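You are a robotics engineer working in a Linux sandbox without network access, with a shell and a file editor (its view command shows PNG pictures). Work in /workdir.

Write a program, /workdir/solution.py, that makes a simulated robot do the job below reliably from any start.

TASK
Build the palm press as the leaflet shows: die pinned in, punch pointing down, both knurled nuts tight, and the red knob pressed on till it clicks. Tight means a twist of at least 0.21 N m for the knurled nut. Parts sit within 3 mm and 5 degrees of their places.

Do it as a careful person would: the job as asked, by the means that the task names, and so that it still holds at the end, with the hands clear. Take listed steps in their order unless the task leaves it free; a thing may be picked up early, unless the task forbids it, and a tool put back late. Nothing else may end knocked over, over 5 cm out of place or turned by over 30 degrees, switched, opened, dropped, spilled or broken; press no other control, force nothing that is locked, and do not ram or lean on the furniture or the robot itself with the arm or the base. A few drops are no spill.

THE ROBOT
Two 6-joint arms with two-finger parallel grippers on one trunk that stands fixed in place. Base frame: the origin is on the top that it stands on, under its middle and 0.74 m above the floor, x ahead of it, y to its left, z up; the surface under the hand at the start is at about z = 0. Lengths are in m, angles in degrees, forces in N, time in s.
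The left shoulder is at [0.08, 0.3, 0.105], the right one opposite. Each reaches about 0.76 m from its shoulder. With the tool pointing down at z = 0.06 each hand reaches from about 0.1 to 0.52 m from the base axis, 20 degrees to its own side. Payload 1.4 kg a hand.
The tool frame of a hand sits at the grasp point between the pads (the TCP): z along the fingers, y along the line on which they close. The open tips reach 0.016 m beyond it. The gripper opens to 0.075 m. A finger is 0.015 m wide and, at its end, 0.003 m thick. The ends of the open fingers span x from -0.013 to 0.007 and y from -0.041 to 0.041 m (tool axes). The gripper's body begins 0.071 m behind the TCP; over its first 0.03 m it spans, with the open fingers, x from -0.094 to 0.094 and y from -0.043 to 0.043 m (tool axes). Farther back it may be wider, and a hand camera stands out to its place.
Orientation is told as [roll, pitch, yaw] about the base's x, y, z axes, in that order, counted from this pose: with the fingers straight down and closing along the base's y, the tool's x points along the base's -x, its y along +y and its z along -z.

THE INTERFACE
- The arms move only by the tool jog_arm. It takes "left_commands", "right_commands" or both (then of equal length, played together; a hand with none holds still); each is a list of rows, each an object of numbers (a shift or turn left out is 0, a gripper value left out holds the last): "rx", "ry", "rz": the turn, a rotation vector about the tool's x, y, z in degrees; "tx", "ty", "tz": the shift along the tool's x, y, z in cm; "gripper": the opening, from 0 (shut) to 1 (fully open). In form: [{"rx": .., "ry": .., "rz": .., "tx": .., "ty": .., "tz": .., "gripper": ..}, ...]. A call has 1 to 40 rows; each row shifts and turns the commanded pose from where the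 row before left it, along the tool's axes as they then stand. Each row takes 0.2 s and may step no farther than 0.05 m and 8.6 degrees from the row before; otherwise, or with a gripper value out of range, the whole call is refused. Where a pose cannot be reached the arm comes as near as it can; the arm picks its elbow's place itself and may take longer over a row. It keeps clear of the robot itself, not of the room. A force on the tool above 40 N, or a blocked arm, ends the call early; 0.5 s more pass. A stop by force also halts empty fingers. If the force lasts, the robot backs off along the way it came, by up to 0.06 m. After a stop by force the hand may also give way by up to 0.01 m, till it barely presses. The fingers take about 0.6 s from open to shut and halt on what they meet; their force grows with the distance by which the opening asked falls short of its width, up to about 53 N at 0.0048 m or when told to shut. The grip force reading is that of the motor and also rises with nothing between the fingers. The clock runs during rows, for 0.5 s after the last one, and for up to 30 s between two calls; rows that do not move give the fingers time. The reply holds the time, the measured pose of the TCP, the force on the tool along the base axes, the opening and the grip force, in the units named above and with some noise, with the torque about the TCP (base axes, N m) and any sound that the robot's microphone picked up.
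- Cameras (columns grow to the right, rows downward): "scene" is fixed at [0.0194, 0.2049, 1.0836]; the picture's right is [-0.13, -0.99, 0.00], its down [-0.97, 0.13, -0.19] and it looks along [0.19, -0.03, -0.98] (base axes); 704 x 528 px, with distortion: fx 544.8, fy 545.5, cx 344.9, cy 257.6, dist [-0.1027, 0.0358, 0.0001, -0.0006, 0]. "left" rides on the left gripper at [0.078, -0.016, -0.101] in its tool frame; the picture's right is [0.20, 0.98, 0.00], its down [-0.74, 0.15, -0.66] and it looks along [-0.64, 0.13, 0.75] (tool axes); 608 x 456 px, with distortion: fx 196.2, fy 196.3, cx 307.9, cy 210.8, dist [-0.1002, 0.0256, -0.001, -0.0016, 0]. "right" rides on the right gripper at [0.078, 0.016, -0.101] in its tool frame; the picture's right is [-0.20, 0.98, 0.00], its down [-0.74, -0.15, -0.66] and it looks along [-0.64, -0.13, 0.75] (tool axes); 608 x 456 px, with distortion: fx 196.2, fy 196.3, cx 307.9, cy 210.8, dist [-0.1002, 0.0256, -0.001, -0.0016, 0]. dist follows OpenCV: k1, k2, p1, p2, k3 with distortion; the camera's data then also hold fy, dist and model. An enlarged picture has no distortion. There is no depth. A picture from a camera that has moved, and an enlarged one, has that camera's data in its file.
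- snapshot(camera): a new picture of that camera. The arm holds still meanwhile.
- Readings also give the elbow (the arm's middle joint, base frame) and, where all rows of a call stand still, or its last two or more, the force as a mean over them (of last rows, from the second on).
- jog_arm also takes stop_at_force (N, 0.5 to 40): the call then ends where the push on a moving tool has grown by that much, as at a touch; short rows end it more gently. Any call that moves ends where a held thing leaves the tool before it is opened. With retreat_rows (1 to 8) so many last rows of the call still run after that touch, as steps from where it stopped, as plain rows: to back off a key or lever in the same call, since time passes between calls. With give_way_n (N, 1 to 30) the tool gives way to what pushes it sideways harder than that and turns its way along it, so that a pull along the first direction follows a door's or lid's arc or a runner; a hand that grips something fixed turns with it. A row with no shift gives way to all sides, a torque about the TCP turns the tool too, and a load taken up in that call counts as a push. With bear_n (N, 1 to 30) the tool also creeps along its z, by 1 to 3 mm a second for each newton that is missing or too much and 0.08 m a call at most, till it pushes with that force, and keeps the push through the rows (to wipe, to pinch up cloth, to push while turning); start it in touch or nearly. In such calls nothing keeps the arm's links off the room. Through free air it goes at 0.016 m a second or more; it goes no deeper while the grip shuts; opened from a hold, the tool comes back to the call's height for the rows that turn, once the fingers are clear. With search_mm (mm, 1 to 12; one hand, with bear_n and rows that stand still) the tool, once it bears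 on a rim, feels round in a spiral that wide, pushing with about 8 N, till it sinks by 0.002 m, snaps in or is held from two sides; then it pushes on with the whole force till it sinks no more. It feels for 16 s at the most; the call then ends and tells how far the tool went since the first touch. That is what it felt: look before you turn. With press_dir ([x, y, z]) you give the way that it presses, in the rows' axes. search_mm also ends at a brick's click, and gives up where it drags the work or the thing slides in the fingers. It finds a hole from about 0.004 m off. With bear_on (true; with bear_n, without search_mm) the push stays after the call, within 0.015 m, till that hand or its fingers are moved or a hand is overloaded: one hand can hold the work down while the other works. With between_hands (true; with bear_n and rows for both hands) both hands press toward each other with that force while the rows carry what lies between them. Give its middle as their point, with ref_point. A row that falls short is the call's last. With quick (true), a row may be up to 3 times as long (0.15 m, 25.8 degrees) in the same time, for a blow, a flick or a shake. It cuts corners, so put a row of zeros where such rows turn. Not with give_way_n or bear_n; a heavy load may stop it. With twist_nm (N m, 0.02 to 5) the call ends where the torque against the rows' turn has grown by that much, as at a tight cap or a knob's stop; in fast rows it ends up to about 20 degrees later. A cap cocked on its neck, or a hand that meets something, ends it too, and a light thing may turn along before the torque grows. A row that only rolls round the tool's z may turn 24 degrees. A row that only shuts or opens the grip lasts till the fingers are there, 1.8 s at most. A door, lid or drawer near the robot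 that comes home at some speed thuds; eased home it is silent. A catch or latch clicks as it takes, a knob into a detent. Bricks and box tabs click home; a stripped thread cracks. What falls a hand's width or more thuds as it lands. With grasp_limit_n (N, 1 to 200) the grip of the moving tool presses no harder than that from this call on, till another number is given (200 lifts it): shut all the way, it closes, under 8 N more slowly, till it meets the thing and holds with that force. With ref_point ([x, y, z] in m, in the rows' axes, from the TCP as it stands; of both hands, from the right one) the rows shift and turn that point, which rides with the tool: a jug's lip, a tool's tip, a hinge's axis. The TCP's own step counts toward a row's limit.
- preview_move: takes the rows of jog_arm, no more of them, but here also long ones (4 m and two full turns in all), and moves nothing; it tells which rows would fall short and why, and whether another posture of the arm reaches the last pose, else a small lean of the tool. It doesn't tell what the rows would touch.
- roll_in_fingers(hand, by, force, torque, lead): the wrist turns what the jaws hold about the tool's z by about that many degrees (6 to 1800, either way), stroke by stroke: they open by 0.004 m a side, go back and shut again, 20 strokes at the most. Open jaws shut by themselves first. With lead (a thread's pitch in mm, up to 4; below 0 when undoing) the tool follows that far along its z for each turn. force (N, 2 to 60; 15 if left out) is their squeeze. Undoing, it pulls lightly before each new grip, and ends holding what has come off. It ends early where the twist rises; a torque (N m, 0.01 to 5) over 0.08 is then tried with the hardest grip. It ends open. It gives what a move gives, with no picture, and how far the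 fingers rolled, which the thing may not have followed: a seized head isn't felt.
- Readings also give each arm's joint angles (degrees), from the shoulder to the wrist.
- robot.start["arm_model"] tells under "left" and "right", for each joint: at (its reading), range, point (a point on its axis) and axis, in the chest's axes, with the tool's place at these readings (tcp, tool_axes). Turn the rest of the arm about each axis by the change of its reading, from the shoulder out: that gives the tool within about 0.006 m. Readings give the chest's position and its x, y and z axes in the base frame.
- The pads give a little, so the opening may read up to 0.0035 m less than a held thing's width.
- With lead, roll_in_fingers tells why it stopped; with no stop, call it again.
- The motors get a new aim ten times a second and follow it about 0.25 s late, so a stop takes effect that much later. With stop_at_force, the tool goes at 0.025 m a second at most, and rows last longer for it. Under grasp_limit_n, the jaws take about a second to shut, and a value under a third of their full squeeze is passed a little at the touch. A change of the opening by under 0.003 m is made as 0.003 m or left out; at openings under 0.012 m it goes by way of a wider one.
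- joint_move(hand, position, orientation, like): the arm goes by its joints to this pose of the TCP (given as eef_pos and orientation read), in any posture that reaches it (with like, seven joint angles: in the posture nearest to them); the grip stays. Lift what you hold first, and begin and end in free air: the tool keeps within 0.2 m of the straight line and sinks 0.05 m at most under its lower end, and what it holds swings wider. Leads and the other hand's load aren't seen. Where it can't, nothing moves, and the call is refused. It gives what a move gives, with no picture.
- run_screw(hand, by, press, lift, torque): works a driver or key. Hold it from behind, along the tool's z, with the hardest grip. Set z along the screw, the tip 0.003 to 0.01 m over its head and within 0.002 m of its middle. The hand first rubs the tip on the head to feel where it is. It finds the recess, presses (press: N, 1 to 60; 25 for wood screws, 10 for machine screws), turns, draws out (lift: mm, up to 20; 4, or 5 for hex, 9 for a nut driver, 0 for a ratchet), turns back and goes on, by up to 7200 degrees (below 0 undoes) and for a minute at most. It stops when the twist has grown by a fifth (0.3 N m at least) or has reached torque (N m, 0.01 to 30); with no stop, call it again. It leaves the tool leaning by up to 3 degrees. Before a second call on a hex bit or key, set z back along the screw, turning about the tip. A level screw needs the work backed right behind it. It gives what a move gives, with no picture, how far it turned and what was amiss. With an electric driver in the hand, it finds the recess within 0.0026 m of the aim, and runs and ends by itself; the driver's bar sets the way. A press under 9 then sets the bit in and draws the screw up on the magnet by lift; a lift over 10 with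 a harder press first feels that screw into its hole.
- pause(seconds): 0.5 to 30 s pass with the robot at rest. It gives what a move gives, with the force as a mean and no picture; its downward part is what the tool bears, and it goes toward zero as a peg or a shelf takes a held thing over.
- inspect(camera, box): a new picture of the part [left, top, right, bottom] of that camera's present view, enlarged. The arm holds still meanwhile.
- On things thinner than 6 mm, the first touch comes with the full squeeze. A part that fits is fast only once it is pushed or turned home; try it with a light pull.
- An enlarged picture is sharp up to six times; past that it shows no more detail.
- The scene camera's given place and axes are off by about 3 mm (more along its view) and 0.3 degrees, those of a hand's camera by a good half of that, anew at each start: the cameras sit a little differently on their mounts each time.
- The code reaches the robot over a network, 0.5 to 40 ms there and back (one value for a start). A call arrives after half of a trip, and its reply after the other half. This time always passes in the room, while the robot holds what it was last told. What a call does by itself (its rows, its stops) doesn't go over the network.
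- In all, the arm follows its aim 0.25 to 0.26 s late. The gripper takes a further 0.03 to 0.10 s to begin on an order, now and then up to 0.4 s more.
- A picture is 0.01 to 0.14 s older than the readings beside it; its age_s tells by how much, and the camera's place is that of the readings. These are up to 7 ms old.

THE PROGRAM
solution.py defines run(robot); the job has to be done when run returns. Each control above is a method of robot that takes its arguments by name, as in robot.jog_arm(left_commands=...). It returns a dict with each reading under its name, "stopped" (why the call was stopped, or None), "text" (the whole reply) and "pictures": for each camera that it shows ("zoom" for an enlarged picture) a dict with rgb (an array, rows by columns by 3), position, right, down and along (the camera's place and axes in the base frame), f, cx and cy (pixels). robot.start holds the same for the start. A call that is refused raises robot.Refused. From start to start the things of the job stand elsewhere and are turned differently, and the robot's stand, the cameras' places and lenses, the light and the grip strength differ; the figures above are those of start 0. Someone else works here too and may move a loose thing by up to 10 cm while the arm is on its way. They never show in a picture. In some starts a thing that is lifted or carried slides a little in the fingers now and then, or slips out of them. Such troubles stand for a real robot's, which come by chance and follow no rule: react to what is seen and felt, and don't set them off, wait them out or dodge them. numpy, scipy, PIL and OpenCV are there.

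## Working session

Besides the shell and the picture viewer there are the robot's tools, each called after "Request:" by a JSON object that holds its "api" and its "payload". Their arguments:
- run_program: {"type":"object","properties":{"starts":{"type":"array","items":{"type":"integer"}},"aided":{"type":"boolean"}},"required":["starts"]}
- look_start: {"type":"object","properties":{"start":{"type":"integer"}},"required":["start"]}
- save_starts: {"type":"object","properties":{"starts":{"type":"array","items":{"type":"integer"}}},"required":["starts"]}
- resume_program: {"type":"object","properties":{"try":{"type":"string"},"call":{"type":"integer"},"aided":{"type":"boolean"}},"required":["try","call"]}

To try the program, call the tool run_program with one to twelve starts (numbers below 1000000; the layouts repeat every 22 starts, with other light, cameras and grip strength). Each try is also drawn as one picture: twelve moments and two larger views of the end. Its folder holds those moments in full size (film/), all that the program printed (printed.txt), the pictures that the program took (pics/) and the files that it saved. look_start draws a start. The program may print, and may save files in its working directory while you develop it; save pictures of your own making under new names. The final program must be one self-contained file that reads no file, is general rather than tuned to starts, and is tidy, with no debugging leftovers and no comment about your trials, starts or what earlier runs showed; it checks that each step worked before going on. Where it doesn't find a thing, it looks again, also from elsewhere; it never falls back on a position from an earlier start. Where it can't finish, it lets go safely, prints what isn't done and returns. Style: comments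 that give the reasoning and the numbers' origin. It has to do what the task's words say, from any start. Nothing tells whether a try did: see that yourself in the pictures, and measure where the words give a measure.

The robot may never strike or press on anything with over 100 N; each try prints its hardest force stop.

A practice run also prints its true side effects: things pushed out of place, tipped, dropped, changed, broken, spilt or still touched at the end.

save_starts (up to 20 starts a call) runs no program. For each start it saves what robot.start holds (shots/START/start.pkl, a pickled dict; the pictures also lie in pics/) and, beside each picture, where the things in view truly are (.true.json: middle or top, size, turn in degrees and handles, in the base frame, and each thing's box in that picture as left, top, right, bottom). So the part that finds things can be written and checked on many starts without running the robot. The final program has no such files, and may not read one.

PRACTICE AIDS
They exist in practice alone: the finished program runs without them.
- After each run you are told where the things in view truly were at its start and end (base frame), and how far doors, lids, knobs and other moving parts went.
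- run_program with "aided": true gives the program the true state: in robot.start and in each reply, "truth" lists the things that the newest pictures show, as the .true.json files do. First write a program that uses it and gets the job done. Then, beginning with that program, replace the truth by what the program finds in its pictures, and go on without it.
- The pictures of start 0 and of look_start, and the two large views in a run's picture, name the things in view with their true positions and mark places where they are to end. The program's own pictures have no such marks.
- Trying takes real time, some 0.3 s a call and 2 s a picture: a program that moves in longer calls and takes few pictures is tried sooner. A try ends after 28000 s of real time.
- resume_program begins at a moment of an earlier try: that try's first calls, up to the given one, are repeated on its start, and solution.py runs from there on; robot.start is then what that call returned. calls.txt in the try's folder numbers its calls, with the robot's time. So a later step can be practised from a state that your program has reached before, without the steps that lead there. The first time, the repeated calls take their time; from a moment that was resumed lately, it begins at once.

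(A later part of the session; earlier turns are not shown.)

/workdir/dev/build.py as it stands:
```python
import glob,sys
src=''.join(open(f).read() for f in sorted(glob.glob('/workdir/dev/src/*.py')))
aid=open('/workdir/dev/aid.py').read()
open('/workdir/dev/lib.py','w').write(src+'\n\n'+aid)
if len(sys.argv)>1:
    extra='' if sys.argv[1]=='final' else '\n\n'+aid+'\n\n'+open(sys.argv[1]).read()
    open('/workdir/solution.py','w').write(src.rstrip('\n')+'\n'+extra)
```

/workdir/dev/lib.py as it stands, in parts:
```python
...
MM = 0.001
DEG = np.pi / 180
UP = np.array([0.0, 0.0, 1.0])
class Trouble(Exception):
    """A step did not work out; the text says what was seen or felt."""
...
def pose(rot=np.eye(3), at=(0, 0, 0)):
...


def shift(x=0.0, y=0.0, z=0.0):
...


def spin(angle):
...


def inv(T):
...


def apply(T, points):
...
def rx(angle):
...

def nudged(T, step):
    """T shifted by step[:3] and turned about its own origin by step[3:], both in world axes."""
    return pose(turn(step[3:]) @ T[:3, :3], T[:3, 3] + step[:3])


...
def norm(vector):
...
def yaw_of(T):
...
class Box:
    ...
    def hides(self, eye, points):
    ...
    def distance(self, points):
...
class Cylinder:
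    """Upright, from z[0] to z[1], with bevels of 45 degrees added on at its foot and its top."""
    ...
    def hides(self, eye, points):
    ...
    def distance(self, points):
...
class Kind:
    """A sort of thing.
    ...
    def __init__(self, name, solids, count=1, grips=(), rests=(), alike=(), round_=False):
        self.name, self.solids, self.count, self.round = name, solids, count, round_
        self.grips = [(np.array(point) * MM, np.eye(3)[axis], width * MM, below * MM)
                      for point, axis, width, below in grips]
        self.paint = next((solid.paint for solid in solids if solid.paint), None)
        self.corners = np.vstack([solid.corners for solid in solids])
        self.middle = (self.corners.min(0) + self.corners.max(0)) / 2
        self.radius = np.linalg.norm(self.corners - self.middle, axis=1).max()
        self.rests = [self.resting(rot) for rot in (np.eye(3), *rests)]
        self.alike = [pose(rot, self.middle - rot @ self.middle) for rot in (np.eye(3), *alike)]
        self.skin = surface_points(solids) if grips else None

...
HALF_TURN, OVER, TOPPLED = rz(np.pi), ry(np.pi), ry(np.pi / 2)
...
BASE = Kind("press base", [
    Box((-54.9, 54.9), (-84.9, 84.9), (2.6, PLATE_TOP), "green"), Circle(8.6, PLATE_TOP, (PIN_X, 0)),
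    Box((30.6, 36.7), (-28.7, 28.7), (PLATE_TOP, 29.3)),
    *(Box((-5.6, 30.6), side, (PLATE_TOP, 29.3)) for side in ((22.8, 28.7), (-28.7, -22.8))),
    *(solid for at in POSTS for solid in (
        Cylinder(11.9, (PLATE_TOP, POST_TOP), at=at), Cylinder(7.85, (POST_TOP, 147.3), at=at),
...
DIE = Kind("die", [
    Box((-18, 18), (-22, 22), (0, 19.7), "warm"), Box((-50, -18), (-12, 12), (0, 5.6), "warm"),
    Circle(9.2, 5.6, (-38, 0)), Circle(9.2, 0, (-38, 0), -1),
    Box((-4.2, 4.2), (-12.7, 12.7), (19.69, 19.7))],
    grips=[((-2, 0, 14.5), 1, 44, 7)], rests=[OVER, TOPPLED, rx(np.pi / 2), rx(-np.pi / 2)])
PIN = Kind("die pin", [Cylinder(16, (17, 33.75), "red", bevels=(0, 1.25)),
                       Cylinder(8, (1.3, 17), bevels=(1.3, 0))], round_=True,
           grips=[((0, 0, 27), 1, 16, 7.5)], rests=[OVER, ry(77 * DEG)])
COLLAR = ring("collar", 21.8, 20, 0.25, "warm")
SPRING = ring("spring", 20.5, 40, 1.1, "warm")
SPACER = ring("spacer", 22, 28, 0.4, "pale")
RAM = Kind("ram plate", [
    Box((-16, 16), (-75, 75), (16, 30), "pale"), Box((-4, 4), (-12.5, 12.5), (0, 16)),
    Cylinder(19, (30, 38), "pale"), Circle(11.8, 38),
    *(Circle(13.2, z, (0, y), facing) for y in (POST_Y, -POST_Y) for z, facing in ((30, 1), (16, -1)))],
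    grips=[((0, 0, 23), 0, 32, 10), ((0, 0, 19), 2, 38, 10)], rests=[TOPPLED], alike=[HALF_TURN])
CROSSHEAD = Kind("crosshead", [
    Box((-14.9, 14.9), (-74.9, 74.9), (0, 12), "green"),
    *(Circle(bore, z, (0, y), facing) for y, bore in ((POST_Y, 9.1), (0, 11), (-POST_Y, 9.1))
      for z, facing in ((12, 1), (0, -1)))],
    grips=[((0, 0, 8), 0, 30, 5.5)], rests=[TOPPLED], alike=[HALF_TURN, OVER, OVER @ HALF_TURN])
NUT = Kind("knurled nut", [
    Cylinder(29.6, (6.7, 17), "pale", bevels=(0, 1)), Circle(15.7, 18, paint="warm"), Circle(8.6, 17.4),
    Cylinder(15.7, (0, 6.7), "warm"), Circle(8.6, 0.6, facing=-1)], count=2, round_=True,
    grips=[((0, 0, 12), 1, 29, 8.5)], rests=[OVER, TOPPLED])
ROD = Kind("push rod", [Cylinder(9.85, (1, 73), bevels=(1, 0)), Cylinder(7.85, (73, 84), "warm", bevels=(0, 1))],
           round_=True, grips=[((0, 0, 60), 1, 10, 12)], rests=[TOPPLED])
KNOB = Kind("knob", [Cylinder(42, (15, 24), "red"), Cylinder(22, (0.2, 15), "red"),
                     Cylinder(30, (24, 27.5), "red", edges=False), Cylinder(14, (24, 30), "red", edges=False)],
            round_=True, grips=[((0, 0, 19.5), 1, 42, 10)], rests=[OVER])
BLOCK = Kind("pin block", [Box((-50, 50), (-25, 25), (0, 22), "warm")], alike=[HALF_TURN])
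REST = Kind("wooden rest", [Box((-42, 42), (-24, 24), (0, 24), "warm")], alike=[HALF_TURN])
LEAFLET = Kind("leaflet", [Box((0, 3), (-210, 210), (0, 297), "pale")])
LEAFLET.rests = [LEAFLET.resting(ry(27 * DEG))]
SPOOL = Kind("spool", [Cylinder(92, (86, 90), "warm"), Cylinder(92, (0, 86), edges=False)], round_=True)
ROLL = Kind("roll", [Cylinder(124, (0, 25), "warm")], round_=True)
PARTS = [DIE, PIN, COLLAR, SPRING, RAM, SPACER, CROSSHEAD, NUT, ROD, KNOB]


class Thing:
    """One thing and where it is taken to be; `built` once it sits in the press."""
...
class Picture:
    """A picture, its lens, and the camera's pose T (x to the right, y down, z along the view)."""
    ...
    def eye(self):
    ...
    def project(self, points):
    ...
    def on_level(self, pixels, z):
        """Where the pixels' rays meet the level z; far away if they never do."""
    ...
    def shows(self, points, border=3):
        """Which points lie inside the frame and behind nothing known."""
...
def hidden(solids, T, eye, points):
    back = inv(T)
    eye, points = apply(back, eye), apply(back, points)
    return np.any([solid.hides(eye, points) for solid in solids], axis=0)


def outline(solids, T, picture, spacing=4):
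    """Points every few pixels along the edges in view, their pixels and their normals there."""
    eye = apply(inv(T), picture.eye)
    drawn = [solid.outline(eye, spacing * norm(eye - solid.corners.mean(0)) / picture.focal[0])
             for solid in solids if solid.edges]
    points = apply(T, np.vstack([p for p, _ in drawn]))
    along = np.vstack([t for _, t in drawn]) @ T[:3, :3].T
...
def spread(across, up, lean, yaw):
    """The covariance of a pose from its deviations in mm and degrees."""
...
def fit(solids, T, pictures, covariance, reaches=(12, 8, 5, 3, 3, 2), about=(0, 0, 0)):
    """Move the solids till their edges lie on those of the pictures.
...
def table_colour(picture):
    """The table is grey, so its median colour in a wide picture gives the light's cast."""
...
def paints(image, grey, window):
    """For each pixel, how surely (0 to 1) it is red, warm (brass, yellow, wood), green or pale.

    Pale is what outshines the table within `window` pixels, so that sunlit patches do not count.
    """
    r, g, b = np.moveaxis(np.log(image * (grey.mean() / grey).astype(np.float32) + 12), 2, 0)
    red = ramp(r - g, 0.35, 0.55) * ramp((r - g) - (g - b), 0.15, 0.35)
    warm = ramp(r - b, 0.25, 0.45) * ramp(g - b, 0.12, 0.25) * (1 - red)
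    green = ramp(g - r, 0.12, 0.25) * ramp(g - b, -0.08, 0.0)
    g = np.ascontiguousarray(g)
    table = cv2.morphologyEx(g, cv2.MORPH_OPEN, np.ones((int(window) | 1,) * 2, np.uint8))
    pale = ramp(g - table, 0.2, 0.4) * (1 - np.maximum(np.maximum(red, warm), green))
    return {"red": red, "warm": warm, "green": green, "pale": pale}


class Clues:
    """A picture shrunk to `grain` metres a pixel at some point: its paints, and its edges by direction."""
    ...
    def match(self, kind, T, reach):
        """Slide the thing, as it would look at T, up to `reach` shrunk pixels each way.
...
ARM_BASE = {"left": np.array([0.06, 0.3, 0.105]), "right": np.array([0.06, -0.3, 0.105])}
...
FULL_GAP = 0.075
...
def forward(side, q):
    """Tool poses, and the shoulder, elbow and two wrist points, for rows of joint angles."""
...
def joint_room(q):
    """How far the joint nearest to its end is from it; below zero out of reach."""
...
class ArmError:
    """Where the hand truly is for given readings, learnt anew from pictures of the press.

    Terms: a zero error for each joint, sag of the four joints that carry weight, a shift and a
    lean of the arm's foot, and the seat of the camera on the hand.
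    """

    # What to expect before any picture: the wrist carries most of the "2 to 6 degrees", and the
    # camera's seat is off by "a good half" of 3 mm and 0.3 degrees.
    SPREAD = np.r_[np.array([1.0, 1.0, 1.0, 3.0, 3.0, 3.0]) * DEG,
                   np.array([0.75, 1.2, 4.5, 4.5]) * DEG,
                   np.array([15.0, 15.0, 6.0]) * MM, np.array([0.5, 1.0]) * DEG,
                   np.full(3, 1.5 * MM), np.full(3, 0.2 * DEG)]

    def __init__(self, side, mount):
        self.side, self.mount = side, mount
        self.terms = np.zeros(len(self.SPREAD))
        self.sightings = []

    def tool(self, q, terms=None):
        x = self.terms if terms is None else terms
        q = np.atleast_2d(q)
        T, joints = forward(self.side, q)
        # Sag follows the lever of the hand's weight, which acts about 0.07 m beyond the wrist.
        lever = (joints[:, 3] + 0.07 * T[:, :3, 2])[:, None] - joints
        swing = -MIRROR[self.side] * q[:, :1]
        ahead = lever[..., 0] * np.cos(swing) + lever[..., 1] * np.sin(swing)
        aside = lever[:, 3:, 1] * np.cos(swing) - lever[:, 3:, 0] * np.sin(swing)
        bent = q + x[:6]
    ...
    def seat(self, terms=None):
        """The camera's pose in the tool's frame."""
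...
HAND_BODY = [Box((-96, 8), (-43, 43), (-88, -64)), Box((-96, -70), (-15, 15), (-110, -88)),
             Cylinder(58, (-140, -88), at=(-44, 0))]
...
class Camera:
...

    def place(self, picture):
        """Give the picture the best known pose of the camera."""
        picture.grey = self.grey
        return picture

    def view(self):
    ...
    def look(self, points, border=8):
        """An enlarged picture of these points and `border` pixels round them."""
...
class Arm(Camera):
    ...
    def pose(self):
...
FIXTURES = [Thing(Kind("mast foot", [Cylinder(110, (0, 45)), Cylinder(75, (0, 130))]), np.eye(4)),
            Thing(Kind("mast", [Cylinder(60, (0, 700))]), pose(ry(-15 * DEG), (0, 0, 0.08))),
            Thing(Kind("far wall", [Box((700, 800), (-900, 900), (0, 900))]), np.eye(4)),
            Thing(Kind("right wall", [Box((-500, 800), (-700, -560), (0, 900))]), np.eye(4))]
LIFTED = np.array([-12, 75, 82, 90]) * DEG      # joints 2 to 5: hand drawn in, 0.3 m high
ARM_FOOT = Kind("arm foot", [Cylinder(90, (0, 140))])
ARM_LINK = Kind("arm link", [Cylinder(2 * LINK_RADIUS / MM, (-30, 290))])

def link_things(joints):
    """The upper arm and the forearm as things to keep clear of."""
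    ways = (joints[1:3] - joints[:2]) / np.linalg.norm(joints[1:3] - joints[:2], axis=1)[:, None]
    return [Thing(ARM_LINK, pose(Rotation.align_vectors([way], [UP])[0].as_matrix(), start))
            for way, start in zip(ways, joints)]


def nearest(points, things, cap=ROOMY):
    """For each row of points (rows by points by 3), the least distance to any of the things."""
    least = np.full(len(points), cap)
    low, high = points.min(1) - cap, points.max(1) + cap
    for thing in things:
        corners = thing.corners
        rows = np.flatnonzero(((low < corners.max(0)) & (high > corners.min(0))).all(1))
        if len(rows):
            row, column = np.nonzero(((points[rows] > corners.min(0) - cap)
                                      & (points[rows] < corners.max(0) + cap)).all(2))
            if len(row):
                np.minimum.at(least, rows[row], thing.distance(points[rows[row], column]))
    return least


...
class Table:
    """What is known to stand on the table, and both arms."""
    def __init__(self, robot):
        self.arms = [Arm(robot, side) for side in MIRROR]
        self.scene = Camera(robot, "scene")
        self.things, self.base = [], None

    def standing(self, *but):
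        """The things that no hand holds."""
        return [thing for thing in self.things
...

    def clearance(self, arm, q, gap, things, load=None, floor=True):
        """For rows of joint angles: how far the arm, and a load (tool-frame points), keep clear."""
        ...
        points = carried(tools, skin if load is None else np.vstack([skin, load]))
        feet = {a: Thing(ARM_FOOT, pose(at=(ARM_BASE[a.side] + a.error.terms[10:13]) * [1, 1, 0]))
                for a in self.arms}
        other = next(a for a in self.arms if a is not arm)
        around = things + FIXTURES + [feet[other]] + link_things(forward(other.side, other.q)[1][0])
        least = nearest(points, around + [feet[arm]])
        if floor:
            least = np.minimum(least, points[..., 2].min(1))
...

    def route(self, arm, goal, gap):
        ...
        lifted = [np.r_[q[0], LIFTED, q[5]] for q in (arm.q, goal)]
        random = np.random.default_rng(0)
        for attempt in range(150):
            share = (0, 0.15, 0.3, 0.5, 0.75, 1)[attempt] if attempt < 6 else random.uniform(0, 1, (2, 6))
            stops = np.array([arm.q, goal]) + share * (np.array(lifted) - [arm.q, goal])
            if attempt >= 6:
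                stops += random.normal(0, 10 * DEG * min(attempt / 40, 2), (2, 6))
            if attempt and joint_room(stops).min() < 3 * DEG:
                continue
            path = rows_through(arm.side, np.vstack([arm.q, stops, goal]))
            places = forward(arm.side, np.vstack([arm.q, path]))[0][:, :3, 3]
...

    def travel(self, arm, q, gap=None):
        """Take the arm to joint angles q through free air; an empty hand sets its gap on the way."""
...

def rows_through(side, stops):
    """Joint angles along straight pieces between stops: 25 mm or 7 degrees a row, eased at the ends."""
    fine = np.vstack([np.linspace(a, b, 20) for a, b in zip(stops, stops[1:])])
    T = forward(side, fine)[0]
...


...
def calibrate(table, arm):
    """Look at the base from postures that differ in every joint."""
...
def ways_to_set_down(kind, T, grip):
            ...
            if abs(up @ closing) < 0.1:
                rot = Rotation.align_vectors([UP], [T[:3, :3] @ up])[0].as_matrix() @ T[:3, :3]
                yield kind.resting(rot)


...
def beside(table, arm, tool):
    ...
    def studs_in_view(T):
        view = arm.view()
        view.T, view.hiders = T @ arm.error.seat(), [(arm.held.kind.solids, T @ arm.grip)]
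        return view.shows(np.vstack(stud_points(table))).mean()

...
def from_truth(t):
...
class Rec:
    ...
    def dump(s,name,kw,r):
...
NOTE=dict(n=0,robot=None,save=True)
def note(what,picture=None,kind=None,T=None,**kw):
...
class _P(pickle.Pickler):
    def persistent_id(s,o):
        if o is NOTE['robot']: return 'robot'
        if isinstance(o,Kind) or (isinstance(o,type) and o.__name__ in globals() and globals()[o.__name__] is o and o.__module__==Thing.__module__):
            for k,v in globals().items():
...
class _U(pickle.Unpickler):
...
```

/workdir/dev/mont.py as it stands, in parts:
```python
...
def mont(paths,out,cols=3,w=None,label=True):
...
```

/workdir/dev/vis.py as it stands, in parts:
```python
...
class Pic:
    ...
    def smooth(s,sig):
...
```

```bash
cd /workdir/dev; python3 - <<'E'
def sub(p,a,b,n=1):
    s=open(p).read();assert s.count(a)>=1,(p,a);open(p,'w').write(s.replace(a,b) if n==0 else s.replace(a,b,n))
p='src/25_things.py'
sub(p,"""        self.middle = (self.corners.min(0) + self.corners.max(0)) / 2
""","""        self.middle = (self.corners.min(0) + self.corners.max(0)) / 2
        self.painted = np.vstack([solid.corners for solid in solids if solid.paint == self.paint])
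""")
sub(p,"""rests=[TOPPLED], alike=[HALF_TURN])
CROSSHEAD""","""alike=[HALF_TURN],
    rests=[TOPPLED, rx(14.4 * DEG)])
CROSSHEAD""")
sub(p,"""REST = Kind("wooden rest", [Box((-42, 42), (-24, 24), (0, 24), "warm")], alike=[HALF_TURN])
LEAFLET = Kind("leaflet", [Box((0, 3), (-210, 210), (0, 297), "pale")])""",
"""REST = Kind("wooden rest", [Box((-30, 30), (-24, 24), (0, 6), "warm"),
                            *(Box(x, (-24, 24), (0, 24), "warm") for x in ((-42, -30), (30, 42)))],
            alike=[HALF_TURN])
# The leaflet stands like a desk calendar; it is known by its green "from above" panel.
LEAFLET = Kind("leaflet", [Box((0, 3), (-210, 210), (0, 297)), Box((-0.5, 0), (-174, -67), (13, 82), "green")])""")
sub(p,"""PARTS = [DIE, PIN, COLLAR, SPRING, RAM, SPACER, CROSSHEAD, NUT, ROD, KNOB]
""","""PARTS = [DIE, PIN, COLLAR, SPRING, RAM, SPACER, CROSSHEAD, NUT, ROD, KNOB]
KINDS = [BASE, *PARTS, BLOCK, REST, LEAFLET, SPOOL, ROLL]
""")
p='src/30_pictures.py'
sub(p,"""    eye, points = apply(back, eye), apply(back, points)
    return np.any([solid.hides(eye, points) for solid in solids], axis=0)
""","""    eye, points = apply(back, eye), apply(back, points)
    # Only rays that pass through the ball round the solids need a closer test.
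    corners = np.vstack([solid.corners for solid in solids])
    middle, rays = corners.mean(0), points - eye
    aside = ((middle - eye) ** 2).sum() - (rays @ (middle - eye)) ** 2 / ((rays ** 2).sum(1) + 1e-12)
    hid = aside < 1.05 * ((corners - middle) ** 2).sum(1).max()
    if hid.any():
        hid[hid] = np.any([solid.hides(eye, points[hid]) for solid in solids], axis=0)
    return hid
""")
p='src/35_colours.py'
sub(p,'''return {"red": red, "warm": warm, "green": green, "pale": pale}''','''return {"green": green, "red": red, "pale": pale, "warm": warm}''')
p='src/50_table.py'
sub(p,"Box((-500, 800), (-700, -560), (0, 900))","Box((-500, 800), (-900, -760), (0, 900))")
sub(p,"stops += random.normal(0, 10 * DEG * min(attempt / 40, 2), (2, 6))","stops += random.normal(0, 15 * DEG * attempt / 150, (2, 6))")
sub(p,"""            if attempt and joint_room(stops).min() < 3 * DEG:
                continue
""","""            if attempt and joint_room(stops).min() < 3 * DEG:
                continue
""")
sub(p,"""    def clearance(self""","""    def bodies(self, arm):
        \"\"\"An arm's foot, links and hand, as things to keep clear of or to look past.\"\"\"
        joints = forward(arm.side, arm.q)[1][0] + arm.error.terms[10:13]
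        ways = np.diff(joints[:3], axis=0)
        return [Thing(ARM_FOOT, pose(at=(ARM_BASE[arm.side] + arm.error.terms[10:13]) * [1, 1, 0])),
                *(Thing(ARM_LINK, pose(tipping(way), start)) for way, start in zip(ways, joints)),
                Thing(WHOLE_HAND, arm.pose)]

    def clearance(self""")
sub(p,"""        feet = {a: Thing(ARM_FOOT, pose(at=(ARM_BASE[a.side] + a.error.terms[10:13]) * [1, 1, 0]))
                for a in self.arms}
        other = next(a for a in self.arms if a is not arm)
        around = things + FIXTURES + [feet[other]] + link_things(forward(other.side, other.q)[1][0])
        least = nearest(points, around + [feet[arm]])
""","""        around = things + FIXTURES + self.bodies(self.other(arm))
        least = nearest(points, around + self.bodies(arm)[:1])
""")
sub(p,"""    def standing(self""","""    def other(self, arm):
        return self.arms[arm is self.arms[0]]

    def standing(self""")
s=open(p).read();a=s.index("def link_things");b=s.index("def nearest")
s=s[:a-2]+'WHOLE_HAND = Kind("hand", [Box((-96, 96), (-45, 45), (-125, 16)), Cylinder(80, (-260, -125), at=(-44, 0))])\n\n\n'+s[b:]
open(p,'w').write(s)
sub('src/10_geometry.py','''def nudged(''','''def tipping(direction):
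    """The least turn that takes the z axis to this direction."""
    return Rotation.align_vectors([direction], [UP])[0].as_matrix()


def nudged(''')
sub('src/70_handling.py',"rot = Rotation.align_vectors([UP], [T[:3, :3] @ up])[0].as_matrix() @ T[:3, :3]","rot = tipping(T[:3, :3] @ up).T @ T[:3, :3]")
sub('src/40_arm.py',"np.array([15.0, 15.0, 6.0]) * MM","np.array([30.0, 30.0, 6.0]) * MM")
sub('src/40_arm.py',"np.array([1.0, 1.0, 1.0, 3.0, 3.0, 3.0])","np.array([2.0, 1.0, 1.0, 3.0, 3.0, 3.0])")
E
cat > src/55_finding.py <<'E'


# ---------------------------------------------------------------- finding things on the table

CELL = 2 * MM
TABLE_TOP = np.moveaxis(np.mgrid[-0.06:0.68:CELL, -0.68:0.62:CELL, 0.01:0.011], 0, -1)[:, :, 0]
SURE = 0.9      # merit plus agreement from which a thing counts as recognised


def among_things(table, camera, picture, *but):
    """Tell the picture what stands in its view: the known things and the robot itself."""
    things = table.standing(*but) + FIXTURES[:2]
    for arm in table.arms:
        things += table.bodies(arm)[:1 if arm is camera else None]
        if arm.held and arm.held not in but:
            things.append(Thing(arm.held.kind, arm.pose @ arm.grip))
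    picture.hiders = picture.hiders + [(thing.kind.solids, thing.T) for thing in things]
    return picture


def guesses(view, patch, kinds):
    """Each way in which one of the kinds could lie so as to cover about this patch of table."""
    pixel, area = view.project(patch.mean(0)), len(patch) * CELL ** 2
    for kind in kinds:
        for rest in kind.rests:
            still = kind.round and abs(rest[2, 2]) > 0.99
            half = any(abs((rest @ alike @ inv(rest))[2, 2] - 1) < 0.01 for alike in kind.alike[1:])
            for yaw in (0,) if still else range(0, 180 if half else 360, 12):
                T = spin(yaw * DEG) @ rest
                painted = apply(T, kind.painted)
                middle = (painted.min(0) + painted.max(0)) / 2
                move = view.on_level(pixel, middle[2])[0] - middle
                shadow = view.on_level(view.project(painted + move), patch[0, 2])[:, :2]
                # Part of it may be hidden, or it may run together with a neighbour.
                if 0.25 < area / cv2.contourArea(cv2.convexHull(np.float32(shadow))) < 4:
                    yield Thing(kind, pose(at=move) @ T)


def best_guess(picture, options, slide):
    """The option that the picture bears out best, after each has been slid and fitted."""
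    clues, slid = {}, []
    for thing in options:
        kind = thing.kind
        if kind not in clues:
            clues[kind] = Clues(picture, thing.middle, kind.radius / 25)
        slid.append((*clues[kind].slide(kind, thing.T, slide + 0.3 * min(kind.radius, 0.08)), kind))
    slid.sort(key=lambda result: -result[0])
    fitted = [Thing(None, None, 0)]
    for kind in clues:
        for merit, T, _ in [result for result in slid if result[2] is kind][:3]:
            if merit > max(0.25, 0.7 * slid[0][0]):
                T = clues[kind].slide(kind, T, 4 * MM)[1]
                reaches = np.array([4, 3, 2, 1.2]) / clues[kind].scale
                T, agreement, _ = fit(kind.solids, T, [picture], spread(6, 0.3, 0.3, 6),
                                      [*np.maximum(reaches, 3), 3, 2], kind.middle)
                fitted.append(Thing(kind, T, clues[kind].match(kind, T, 1)[0] + agreement))
    fitted.sort(key=lambda thing: -thing.score)
    note("guess", picture, fitted[0].kind, fitted[0].T, n=len(options), best=[(t.kind.name, round(t.score, 2)) for t in fitted[:-1]][:5], at=options[0].middle)
    return fitted[0]


def identify(table, camera, wide, paint, patch, kinds):
    """What makes this patch of paint, if anything known does."""
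    slide = 0.6 * np.linalg.norm(patch - patch.mean(0), axis=1).max()
    options = list(guesses(wide, patch, [kind for kind in kinds if kind.paint == paint]))
    if not options:
        return None
    keep_patch(wide, paint, patch)
    large = [thing for thing in options if thing.kind is LEAFLET]
    found = best_guess(wide, large, slide) if large else None
    options = [thing for thing in options if thing not in large]
    if options and not (found and found.score > SURE):
        points = np.vstack([patch[::5], *(thing.corners for thing in options)])
        picture = among_things(table, camera, camera.look(points))
        keep_patch(picture, paint, patch)
        found = best_guess(picture, options, slide)
    return found if found.score > SURE else None


def survey(table, camera, kinds=KINDS):
    """Add the things that show in this camera's view and are not yet known."""
    wide = among_things(table, camera, camera.snapshot())
    keep_patch(wide, None, None)
    pixels = wide.project(TABLE_TOP).astype(np.float32)
    framed = ((pixels > 2) & (pixels < wide.size - 3)).all(2)
    image = cv2.remap(wide.rgb, pixels, None, cv2.INTER_LINEAR, borderMode=cv2.BORDER_REPLICATE)
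    for paint, sure in paints(cv2.blur(np.float32(image), (2, 2)), wide.grey, 70 * MM / CELL).items():
        left, changed = (sure > 0.5) & framed, True
        while left.any():
            if changed:
                covered = left.copy()
                covered[left] = ~wide.shows(TABLE_TOP[left])
                left &= cv2.dilate(np.uint8(covered), np.ones((5, 5), np.uint8)) == 0
                # Slivers along known things go; holes and shadows within one thing are bridged.
                left = cv2.morphologyEx(np.uint8(left), cv2.MORPH_OPEN, np.ones((3, 3), np.uint8)) > 0
                labels = cv2.connectedComponents(cv2.dilate(np.uint8(left), np.ones((3, 3), np.uint8)))[1]
            patch = left & (labels == np.bincount(labels[left], minlength=1).argmax())
            found = identify(table, camera, wide, paint, TABLE_TOP[patch], kinds) if patch.sum() > 14 else None
            changed = found is not None and all(thing.distance(found.middle[None])[0] > 0 for thing in table.standing())
            if changed:
                table.things.append(found)
                wide.hiders.append((found.kind.solids, found.T))
            else:
                left &= ~patch


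def lookouts(table):
    """Postures with the hand about 0.2 m high and bent down as far as it goes."""
    for arm, swing, (shoulder, elbow), roll in itertools.product(
            table.arms, range(-105, 106, 15), ((-25, 106), (10, 70)), (-100, -50, 0, 50, 100)):
        yield arm, np.array([swing, shoulder, elbow, 84, 90, roll]) * DEG


def well_seen(table, arm, q, spots):
    """Which spots of the table the hand's camera sees steeply and near enough from joint angles q."""
    view = among_things(table, arm, arm.view(arm.error.tool(q)[0]))
    rays = spots - view.eye
    near = np.linalg.norm(rays[:, :2], axis=1) < 1.5 * view.eye[2]
    near[near] = view.shows(spots[near], 25) & view.shows(spots[near] + 30 * MM * UP, 25)
    return near


def look_over(table, centre=(0.25, 0), radius=1.0):
    """Survey the table round this point from as many lookouts as it takes."""
    spots = TABLE_TOP[5::20, 5::20].reshape(-1, 3)
    reach = np.min([np.linalg.norm(spots[:, :2] - foot[:2], axis=1) for foot in ARM_BASE.values()], axis=0)
    spots = spots[(np.linalg.norm(spots[:, :2] - centre[:2], axis=1) < radius) & (reach < 0.56) & (reach > 0.08)]
    options = [(arm, q + table.random.normal(0, 1.5 * DEG, 6) * [3, 1, 1, 0, 0, 3]) for arm, q in lookouts(table)]
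    least = max(len(spots) // 60, 1)
    while True:
        spots = spots[nearest(spots[:, None], table.standing() + FIXTURES) > 10 * MM]
        seen = [well_seen(table, arm, q, spots) for arm, q in options]
        for k in np.argsort([-each.sum() for each in seen]):
            if seen[k].sum() < least:
                return
            arm, q = options[k]
            table.park(table.other(arm))
            if table.clearance(arm, q, FULL_GAP, table.standing())[0] > 25 * MM:
                break
        else:
            return
        table.travel(arm, q, FULL_GAP)
        survey(table, arm)
        note("lookout", side=arm.side, q=str(np.round(q / DEG)), gain=int(seen[k].sum()), of=len(spots))
        spots = spots[~well_seen(table, arm, q, spots)]
        del options[k]
E
python3 - <<'E'
def sub(p,a,b,n=1):
    s=open(p).read();assert s.count(a)>=1,(p,a);open(p,'w').write(s.replace(a,b) if n==0 else s.replace(a,b,n))
p='/workdir/dev/src/45_hand.py'
sub(p,'''    def place(self, picture):
        tool = self.pose
        picture.T''','''    def view(self, tool=None):
        """The camera's whole field, with the tool as it stands or at this pose."""
        return self.place(self.lens, tool)

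    def place(self, picture, tool=None):
        tool = self.pose if tool is None else tool
        picture.T''')
sub(p,'''        picture.grey = self.grey
        return picture
''','''        picture.grey, picture.hiders = self.grey, []
        return picture
''')
p='/workdir/dev/src/50_table.py'
sub(p,'''        self.things, self.base = [], None
''','''        self.things, self.base, self.random = [], None, np.random.default_rng(0)
''')
sub(p,"        random = np.random.default_rng(0)\n","")
sub(p,"else random.uniform","else self.random.uniform");sub(p,"+= random.normal","+= self.random.normal")
sub(p,'''

def rows_through''','''
    def park(self, arm):
        """Draw the arm in and swing it to its own side, unless it is there."""
        parked = np.r_[-25 * DEG, LIFTED, 0]
        if np.abs(arm.q - parked).max() > 5 * DEG:
            self.travel(arm, parked)


def rows_through''')
p='/workdir/dev/src/60_survey.py'
s=open(p).read()+'''

def find_base(table, camera):
    """Look for the base with this camera; a hand first turns to the middle of the table."""
    for arm in table.arms:
        table.park(arm)
    if camera in table.arms:
        table.travel(camera, np.r_[50 * DEG, LIFTED, 0])
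    table.things = []
    survey(table, camera, [BASE])
    if not table.things:
        raise Trouble("the press base is not in view")
    table.base = max(table.things, key=lambda thing: thing.score)
    table.base.T = shift(*table.base.T[:2, 3]) @ spin(yaw_of(table.base.T))
    table.things = [table.base]


def set_up(table):
    """Find the base, learn both arms' errors from it, and look the table over."""
    for camera in (table.scene, *table.arms):
        try:
            find_base(table, camera)
            for arm in table.arms:
                table.park(table.other(arm))
                arm.error.forget()
                calibrate(table, arm)
                if arm is table.arms[0]:
                    # The arm knows better than that first view where on the table the base is.
                    table.base.T = arm.error.recentre() @ table.base.T
            return look_over(table)
        except Trouble as trouble:
            last = trouble
    raise last
'''
open(p,'w').write(s)
p='/workdir/dev/src/40_arm.py'
sub(p,'''        self.side, self.mount = side, mount
        self.terms = np.zeros(len(self.SPREAD))
        self.sightings = []
''','''        self.side, self.mount = side, mount
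        self.forget()

    def forget(self):
        self.terms, self.sightings = np.zeros(len(self.SPREAD)), []

    def recentre(self):
        """Shift the world so that the arm's foot stands where it is said to; returns that shift."""
        move = shift(*-self.terms[10:12])
        self.sightings = [(q, move @ camera, weight) for q, camera, weight in self.sightings]
        self.terms[10:12] = 0
        return move
''')
p='/workdir/dev/src/70_handling.py'
sub(p,'''        view = arm.view()
        view.T, view.hiders = T @ arm.error.seat(), [(arm.held.kind.solids, T @ arm.grip)]
''','''        view = arm.view(T)
        view.hiders = [(arm.held.kind.solids, T @ arm.grip)]
''')
p='/workdir/dev/aid.py'
s=open(p).read()+'''
def keep_patch(pic,paint,patch):
    "saves a picture with pose and hiders for tuning the search offline"
    if not NOTE.get('keep'): return
    os.makedirs('v',exist_ok=True);NOTE['v']=NOTE.get('v',0)+1
    import copy;p=copy.copy(pic);p.smooth=None
    if paint is not None and pic.dist.any(): p=None
    _P(open('v/%03d.pkl'%NOTE['v'],'wb')).dump((p,paint,patch))
def load_patch(f):
    p,paint,patch=_U(open(f,'rb')).load()
    if p is not None: p.smooth=cv2.GaussianBlur(p.rgb.astype(np.float32),(0,0),1.0)
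    return p,paint,patch
def layout(k):
    "true things of a layout from the saved starts"
    import glob;out={}
    for f in glob.glob('/workdir/shots/%d/pics/*.true.json'%(k%22)):
        for t in json.load(open(f))['things']: out[t['name'],*np.round(t['centre'],2)]=t
    return list(out.values())
def compare(things,truth):
    left=list(things);bad=[];errs=[]
    for t in truth:
        x=from_truth(t);c=np.array(t['centre'])
        m=min((y for y in left if y.kind is x.kind),key=lambda y:norm(y.middle-c),default=None)
        if m is None or norm(m.middle-c)>(.05 if x.kind is LEAFLET else .02): bad.append('MISS %s %s'%(t['name'],c))
        else: left.remove(m);errs.append('%s %.0f/%.2f'%(x.kind.name[:6],norm(m.middle-c)*1000,m.score))
    print(*errs,sep=', ');print(*bad,*('EXTRA %s %s %.2f'%(y.kind.name,y.middle,y.score) for y in left),sep='; ')
'''
s=s.replace("        if isinstance(o,Kind) or","        if isinstance(o,(Kind,list)) and any(v is o for v in (HAND_BODY,*KINDS,ARM_FOOT,ARM_LINK,WHOLE_HAND)) or")
open(p,'w').write(s)
E
cat > /tmp/a.py <<'E'
import sys;sys.path.insert(0,'/workdir/dev')
from lib import *
NOTE['save']=False
class R:
    def __init__(s,k): s.start=pickle.load(open(f'/workdir/shots/{k}/start.pkl','rb'))
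    def snapshot(s,camera): return s.start
    def inspect(s,camera,box): return {'pictures':{'zoom':s.start['pictures'][camera]}}
import lib;lib.note=lambda *a,**k:None
for k in range(24):
    tb=Table(R(k));t0=time.time();survey(tb,tb.scene,[BASE,LEAFLET,CROSSHEAD])
    print(k,[(t.kind.name,*np.round(t.middle[:2],3).tolist(),round(yaw_of(t.T)/DEG),round(t.score,2)) for t in tb.things],'%.1f'%(time.time()-t0))
E
python3 build.py; python3 /tmp/a.py
```

```text
0 [('leaflet', 0.303, 0.236, 4, np.float64(0.96)), ('leaflet', 0.567, 0.06, 3, np.float64(1.29))] 0.9
1 [('leaflet', 0.344, -0.155, -121, np.float64(0.96)), ('leaflet', 0.276, 0.15, 6, np.float64(0.93)), ('leaflet', 0.568, 0.042, 6, np.float64(0.93))] 0.8
2 [('leaflet', 0.313, 0.174, 4, np.float64(0.98)), ('leaflet', 0.334, 0.184, -9, np.float64(1.06))] 2.1
3 [('press base', 0.292, -0.031, 1, np.float64(1.4)), ('crosshead', 0.459, -0.242, 9, np.float64(1.67)), ('leaflet', 0.596, -0.04, 0, np.float64(0.98))] 1.9
4 [('leaflet', 0.286, 0.009, 13, np.float64(0.91)), ('crosshead', 0.311, -0.574, 98, np.float64(1.68))] 1.3
5 [('leaflet', 0.335, 0.096, -8, np.float64(1.0)), ('leaflet', 0.303, -0.125, -140, np.float64(1.01)), ('leaflet', 0.177, -0.129, 178, np.float64(0.94)), ('leaflet', 0.12, 0.102, 93, np.float64(1.09)), ('leaflet', 0.151, 0.075, 97, np.float64(1.1))] 1.3
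6 [('press base', 0.282, 0.078, -2, np.float64(1.37)), ('crosshead', 0.233, -0.24, 70, np.float64(1.82))] 1.9
7 [('leaflet', 0.261, 0.087, 11, np.float64(0.94)), ('crosshead', 0.352, -0.233, 20, np.float64(1.72)), ('crosshead', 0.524, -0.177, 73, np.float64(0.98)), ('crosshead', 0.525, -0.235, 47, np.float64(0.91))] 2.0Traceback (most recent call last):
  File "/tmp/a.py", line 10, in <module>
    tb=Table(R(k));t0=time.time();survey(tb,tb.scene,[BASE,LEAFLET,CROSSHEAD])
                                  ~~~~~~^^^^^^^^^^^^^^^^^^^^^^^^^^^^^^^^^^^^^^
  File "/workdir/dev/lib.py", line 1195, in survey
    found = identify(table, camera, wide, paint, TABLE_TOP[patch], kinds) if patch.sum() > 14 else None
            ~~~~~~~~^^^^^^^^^^^^^^^^^^^^^^^^^^^^^^^^^^^^^^^^^^^^^^^^^^^^^
  File "/workdir/dev/lib.py", line 1173, in identify
    found = best_guess(picture, options, slide)
  File "/workdir/dev/lib.py", line 1155, in best_guess
    note("guess", picture, fitted[0].kind, fitted[0].T, n=len(options), best=[(t.kind.name, round(t.score, 2)) for t in fitted[:-1]][:5], at=options[0].middle)
                                                                               ^^^^^^^^^^^
AttributeError: 'NoneType' object has no attribute 'name'
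```

```bash
cd /workdir/dev; cat > sub.py <<'E'
def sub(p,a,b):
    p='/workdir/dev/'+p if p.endswith('.py') else __import__('glob').glob('/workdir/dev/src/%s*.py'%p)[0]
    s=open(p).read();assert s.count(a)==1,(p,s.count(a),a);open(p,'w').write(s.replace(a,b))
def between(p,a,b,new):
    "replace from the start of a up to (not including) b; b=None: to the end"
    p='/workdir/dev/'+p if p.endswith('.py') else __import__('glob').glob('/workdir/dev/src/%s*.py'%p)[0]
    s=open(p).read();assert s.count(a)==1,(p,s.count(a),a);i=s.index(a);j=len(s) if b is None else s.index(b,i+1);open(p,'w').write(s[:i]+new+s[j:])
E
python3 - <<'E'
from sub import *
between('55','def best_guess','def survey','''def best_guess(picture, options, slide):
    """The option that the picture bears out best, after each has been slid and fitted; or None."""
    clues, slid, fitted = {}, [], []
    for thing in options:
        kind = thing.kind
        if kind not in clues:
            clues[kind] = Clues(picture, thing.middle, kind.radius / 25)
        slid.append((*clues[kind].slide(kind, thing.T, slide + 0.3 * min(kind.radius, 0.08)), kind))
    slid.sort(key=lambda result: -result[0])
    for kind in clues:
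        for merit, T, _ in [result for result in slid if result[2] is kind][:3]:
            if merit > max(0.25, 0.7 * slid[0][0]):
                T = clues[kind].slide(kind, T, 4 * MM)[1]
                reaches = np.array([4, 3, 2, 1.2]) / clues[kind].scale
                T, agreement, _ = fit(kind.solids, T, [picture], spread(6, 0.3, 0.3, 6),
                                      [*np.maximum(reaches, 3), 3, 2], kind.middle)
                fitted.append(Thing(kind, T, float(clues[kind].match(kind, T, 1)[0] + agreement)))
    fitted.sort(key=lambda thing: -thing.score)
    if options: note("guess", picture, *((fitted[0].kind, fitted[0].T) if fitted else ()), n=len(options), best=[(t.kind.name, round(t.score, 2)) for t in fitted][:4], at=options[0].middle)
    return fitted[0] if fitted and fitted[0].score > SURE else None


def is_paper(picture, T):
    """Whether most of a leaflet at T shows much brighter than the table."""
    points = apply(T, np.mgrid[-1:0, -200:201:25, 10:290:20].reshape(3, -1).T * MM)
    columns, rows = picture.project(points[picture.shows(points)]).astype(int).T
    return len(rows) > 30 and np.mean(picture.smooth[rows, columns].sum(1) > 1.4 * picture.grey.sum()) > 0.6


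def identify(table, camera, wide, paint, patch, kinds):
    """What makes this patch of paint, if anything known does."""
    slide = 0.6 * np.linalg.norm(patch - patch.mean(0), axis=1).max()
    options = list(guesses(wide, patch, [kind for kind in kinds if kind.paint == paint]))
    found = best_guess(wide, [thing for thing in options if thing.kind is LEAFLET and is_paper(wide, thing.T)], slide)
    options = [thing for thing in options if thing.kind is not LEAFLET]
    if options and not found:
        points = np.vstack([patch[::5], *(thing.corners for thing in options)])
        picture = among_things(table, camera, camera.look(points))
        keep_patch(picture, paint, patch)
        found = best_guess(picture, options, slide)
    return found


''')
E
python3 build.py; python3 /tmp/a.py
```

```text
0 [('press base', 0.292, 0.079, 0, 1.56), ('crosshead', 0.44, 0.06, -5, 1.8), ('leaflet', 0.567, 0.06, 3, 1.3)] 1.9
1 [('press base', 0.284, -0.022, -1, 1.6), ('crosshead', 0.428, -0.308, 11, 1.73), ('leaflet', 0.57, 0.043, 5, 0.96)] 1.6
2 [('crosshead', 0.399, 0.059, 15, 1.72)] 2.9
3 [('press base', 0.292, -0.031, 1, 1.4), ('crosshead', 0.459, -0.242, 9, 1.67), ('leaflet', 0.596, -0.04, 0, 0.98)] 1.7
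4 [('press base', 0.289, -0.121, 0, 1.42), ('leaflet', 0.548, -0.176, 0, 0.92), ('crosshead', 0.311, -0.574, 98, 1.68)] 1.7
5 [('press base', 0.288, -0.024, 0, 1.45), ('crosshead', 0.386, -0.207, 125, 1.85), ('leaflet', 0.594, 0.025, -1, 1.1)] 1.9
6 [('press base', 0.282, 0.078, -2, 1.37), ('crosshead', 0.233, -0.24, 70, 1.82)] 2.2
7 [('press base', 0.279, -0.025, 0, 1.49), ('crosshead', 0.352, -0.232, 20, 1.77), ('leaflet', 0.559, -0.072, 2, 1.08)] 2.2
8 [('crosshead', 0.346, -0.234, 13, 1.41), ('crosshead', 0.28, 0.063, 120, 1.32)] 1.4
9 [('press base', 0.286, 0.038, 0, 1.46), ('crosshead', 0.424, -0.319, 131, 1.76), ('crosshead', 0.541, -0.122, 61, 0.98)] 2.9
10 [('press base', 0.286, -0.068, 0, 1.45), ('leaflet', 0.592, -0.07, 3, 1.14)] 0.9
11 [('press base', 0.28, -0.015, 0, 1.44), ('crosshead', 0.439, -0.232, 169, 1.82), ('crosshead', 0.56, -0.136, 61, 0.95)] 2.3
12 [('press base', 0.283, -0.119, 0, 1.43), ('leaflet', 0.59, -0.035, -1, 1.14), ('crosshead', 0.395, -0.344, 165, 1.78)] 1.6
13 [('crosshead', 0.37, -0.159, 31, 1.83), ('crosshead', 0.512, -0.205, 58, 0.91)] 2.8
14 [('press base', 0.29, 0.038, 0, 1.5), ('crosshead', 0.444, -0.083, -1, 1.58), ('leaflet', 0.384, -0.179, -178, 0.97)] 2.1
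15 [('press base', 0.289, 0.083, 0, 1.55)] 1.9
16 [('press base', 0.296, -0.124, 0, 1.43), ('crosshead', 0.531, -0.271, -1, 0.96)] 1.7
17 [('press base', 0.233, 0.029, 1, 1.59), ('crosshead', 0.362, -0.048, 30, 1.68)] 2.1
18 [('press base', 0.293, 0.088, 0, 1.5), ('crosshead', 0.358, -0.187, 176, 1.73), ('leaflet', 0.593, 0.056, 0, 1.19)] 1.5
19 [('press base', 0.291, -0.124, 0, 1.36), ('leaflet', 0.551, -0.139, 5, 1.04), ('crosshead', 0.385, -0.162, -4, 1.52)] 1.5
20 [('press base', 0.232, 0.035, 0, 1.51), ('leaflet', 0.532, 0.076, -3, 1.23)] 1.2
21 [('press base', 0.285, 0.086, 0, 1.62)] 1.9
22 [('press base', 0.283, 0.078, 0, 1.42), ('leaflet', 0.557, 0.056, 3, 1.16), ('leaflet', 0.339, 0.099, -26, 0.92)] 1.8
23 [('press base', 0.292, -0.022, 0, 1.5), ('leaflet', 0.588, 0.045, 2, 1.3), ('crosshead', 0.438, -0.308, 11, 1.77)] 1.7
```

```bash
cd /workdir/dev; cat > /tmp/b.py <<'E'
import sys;sys.path.insert(0,'/workdir/dev')
from lib import *
from mont import mont
out=[]
for k in (2,13,15,21,9,10):
    s=pickle.load(open(f'/workdir/shots/{k}/start.pkl','rb'));p=Picture(s['pictures']['scene']);g=table_colour(p)
    u=p.project(TABLE_TOP).astype(np.float32);im=cv2.remap(p.rgb,u,None,cv2.INTER_LINEAR,borderMode=cv2.BORDER_REPLICATE)
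    P=paints(cv2.blur(np.float32(im),(2,2)),g,35)
    m=np.zeros_like(im)
    for c,n in (((0,255,0),'green'),((255,0,0),'red'),((255,255,255),'pale'),((255,200,0),'warm')): m[P[n]>.5]=c
    out.append(np.vstack([im[::-1,::-1],m[::-1,::-1]])[...,::-1].copy());print(k,g)
mont(out,'/workdir/view/a.png',3,520)
E
python3 /tmp/b.py
```

```text
2 [90.9  92.8  94.33]
13 [71.65 65.76 62.69]
15 [85.44 75.64 69.29]
21 [70.01 74.34 82.9 ]
9 [85.41 86.26 85.45]
10 [47.73 49.38 50.8 ]
```

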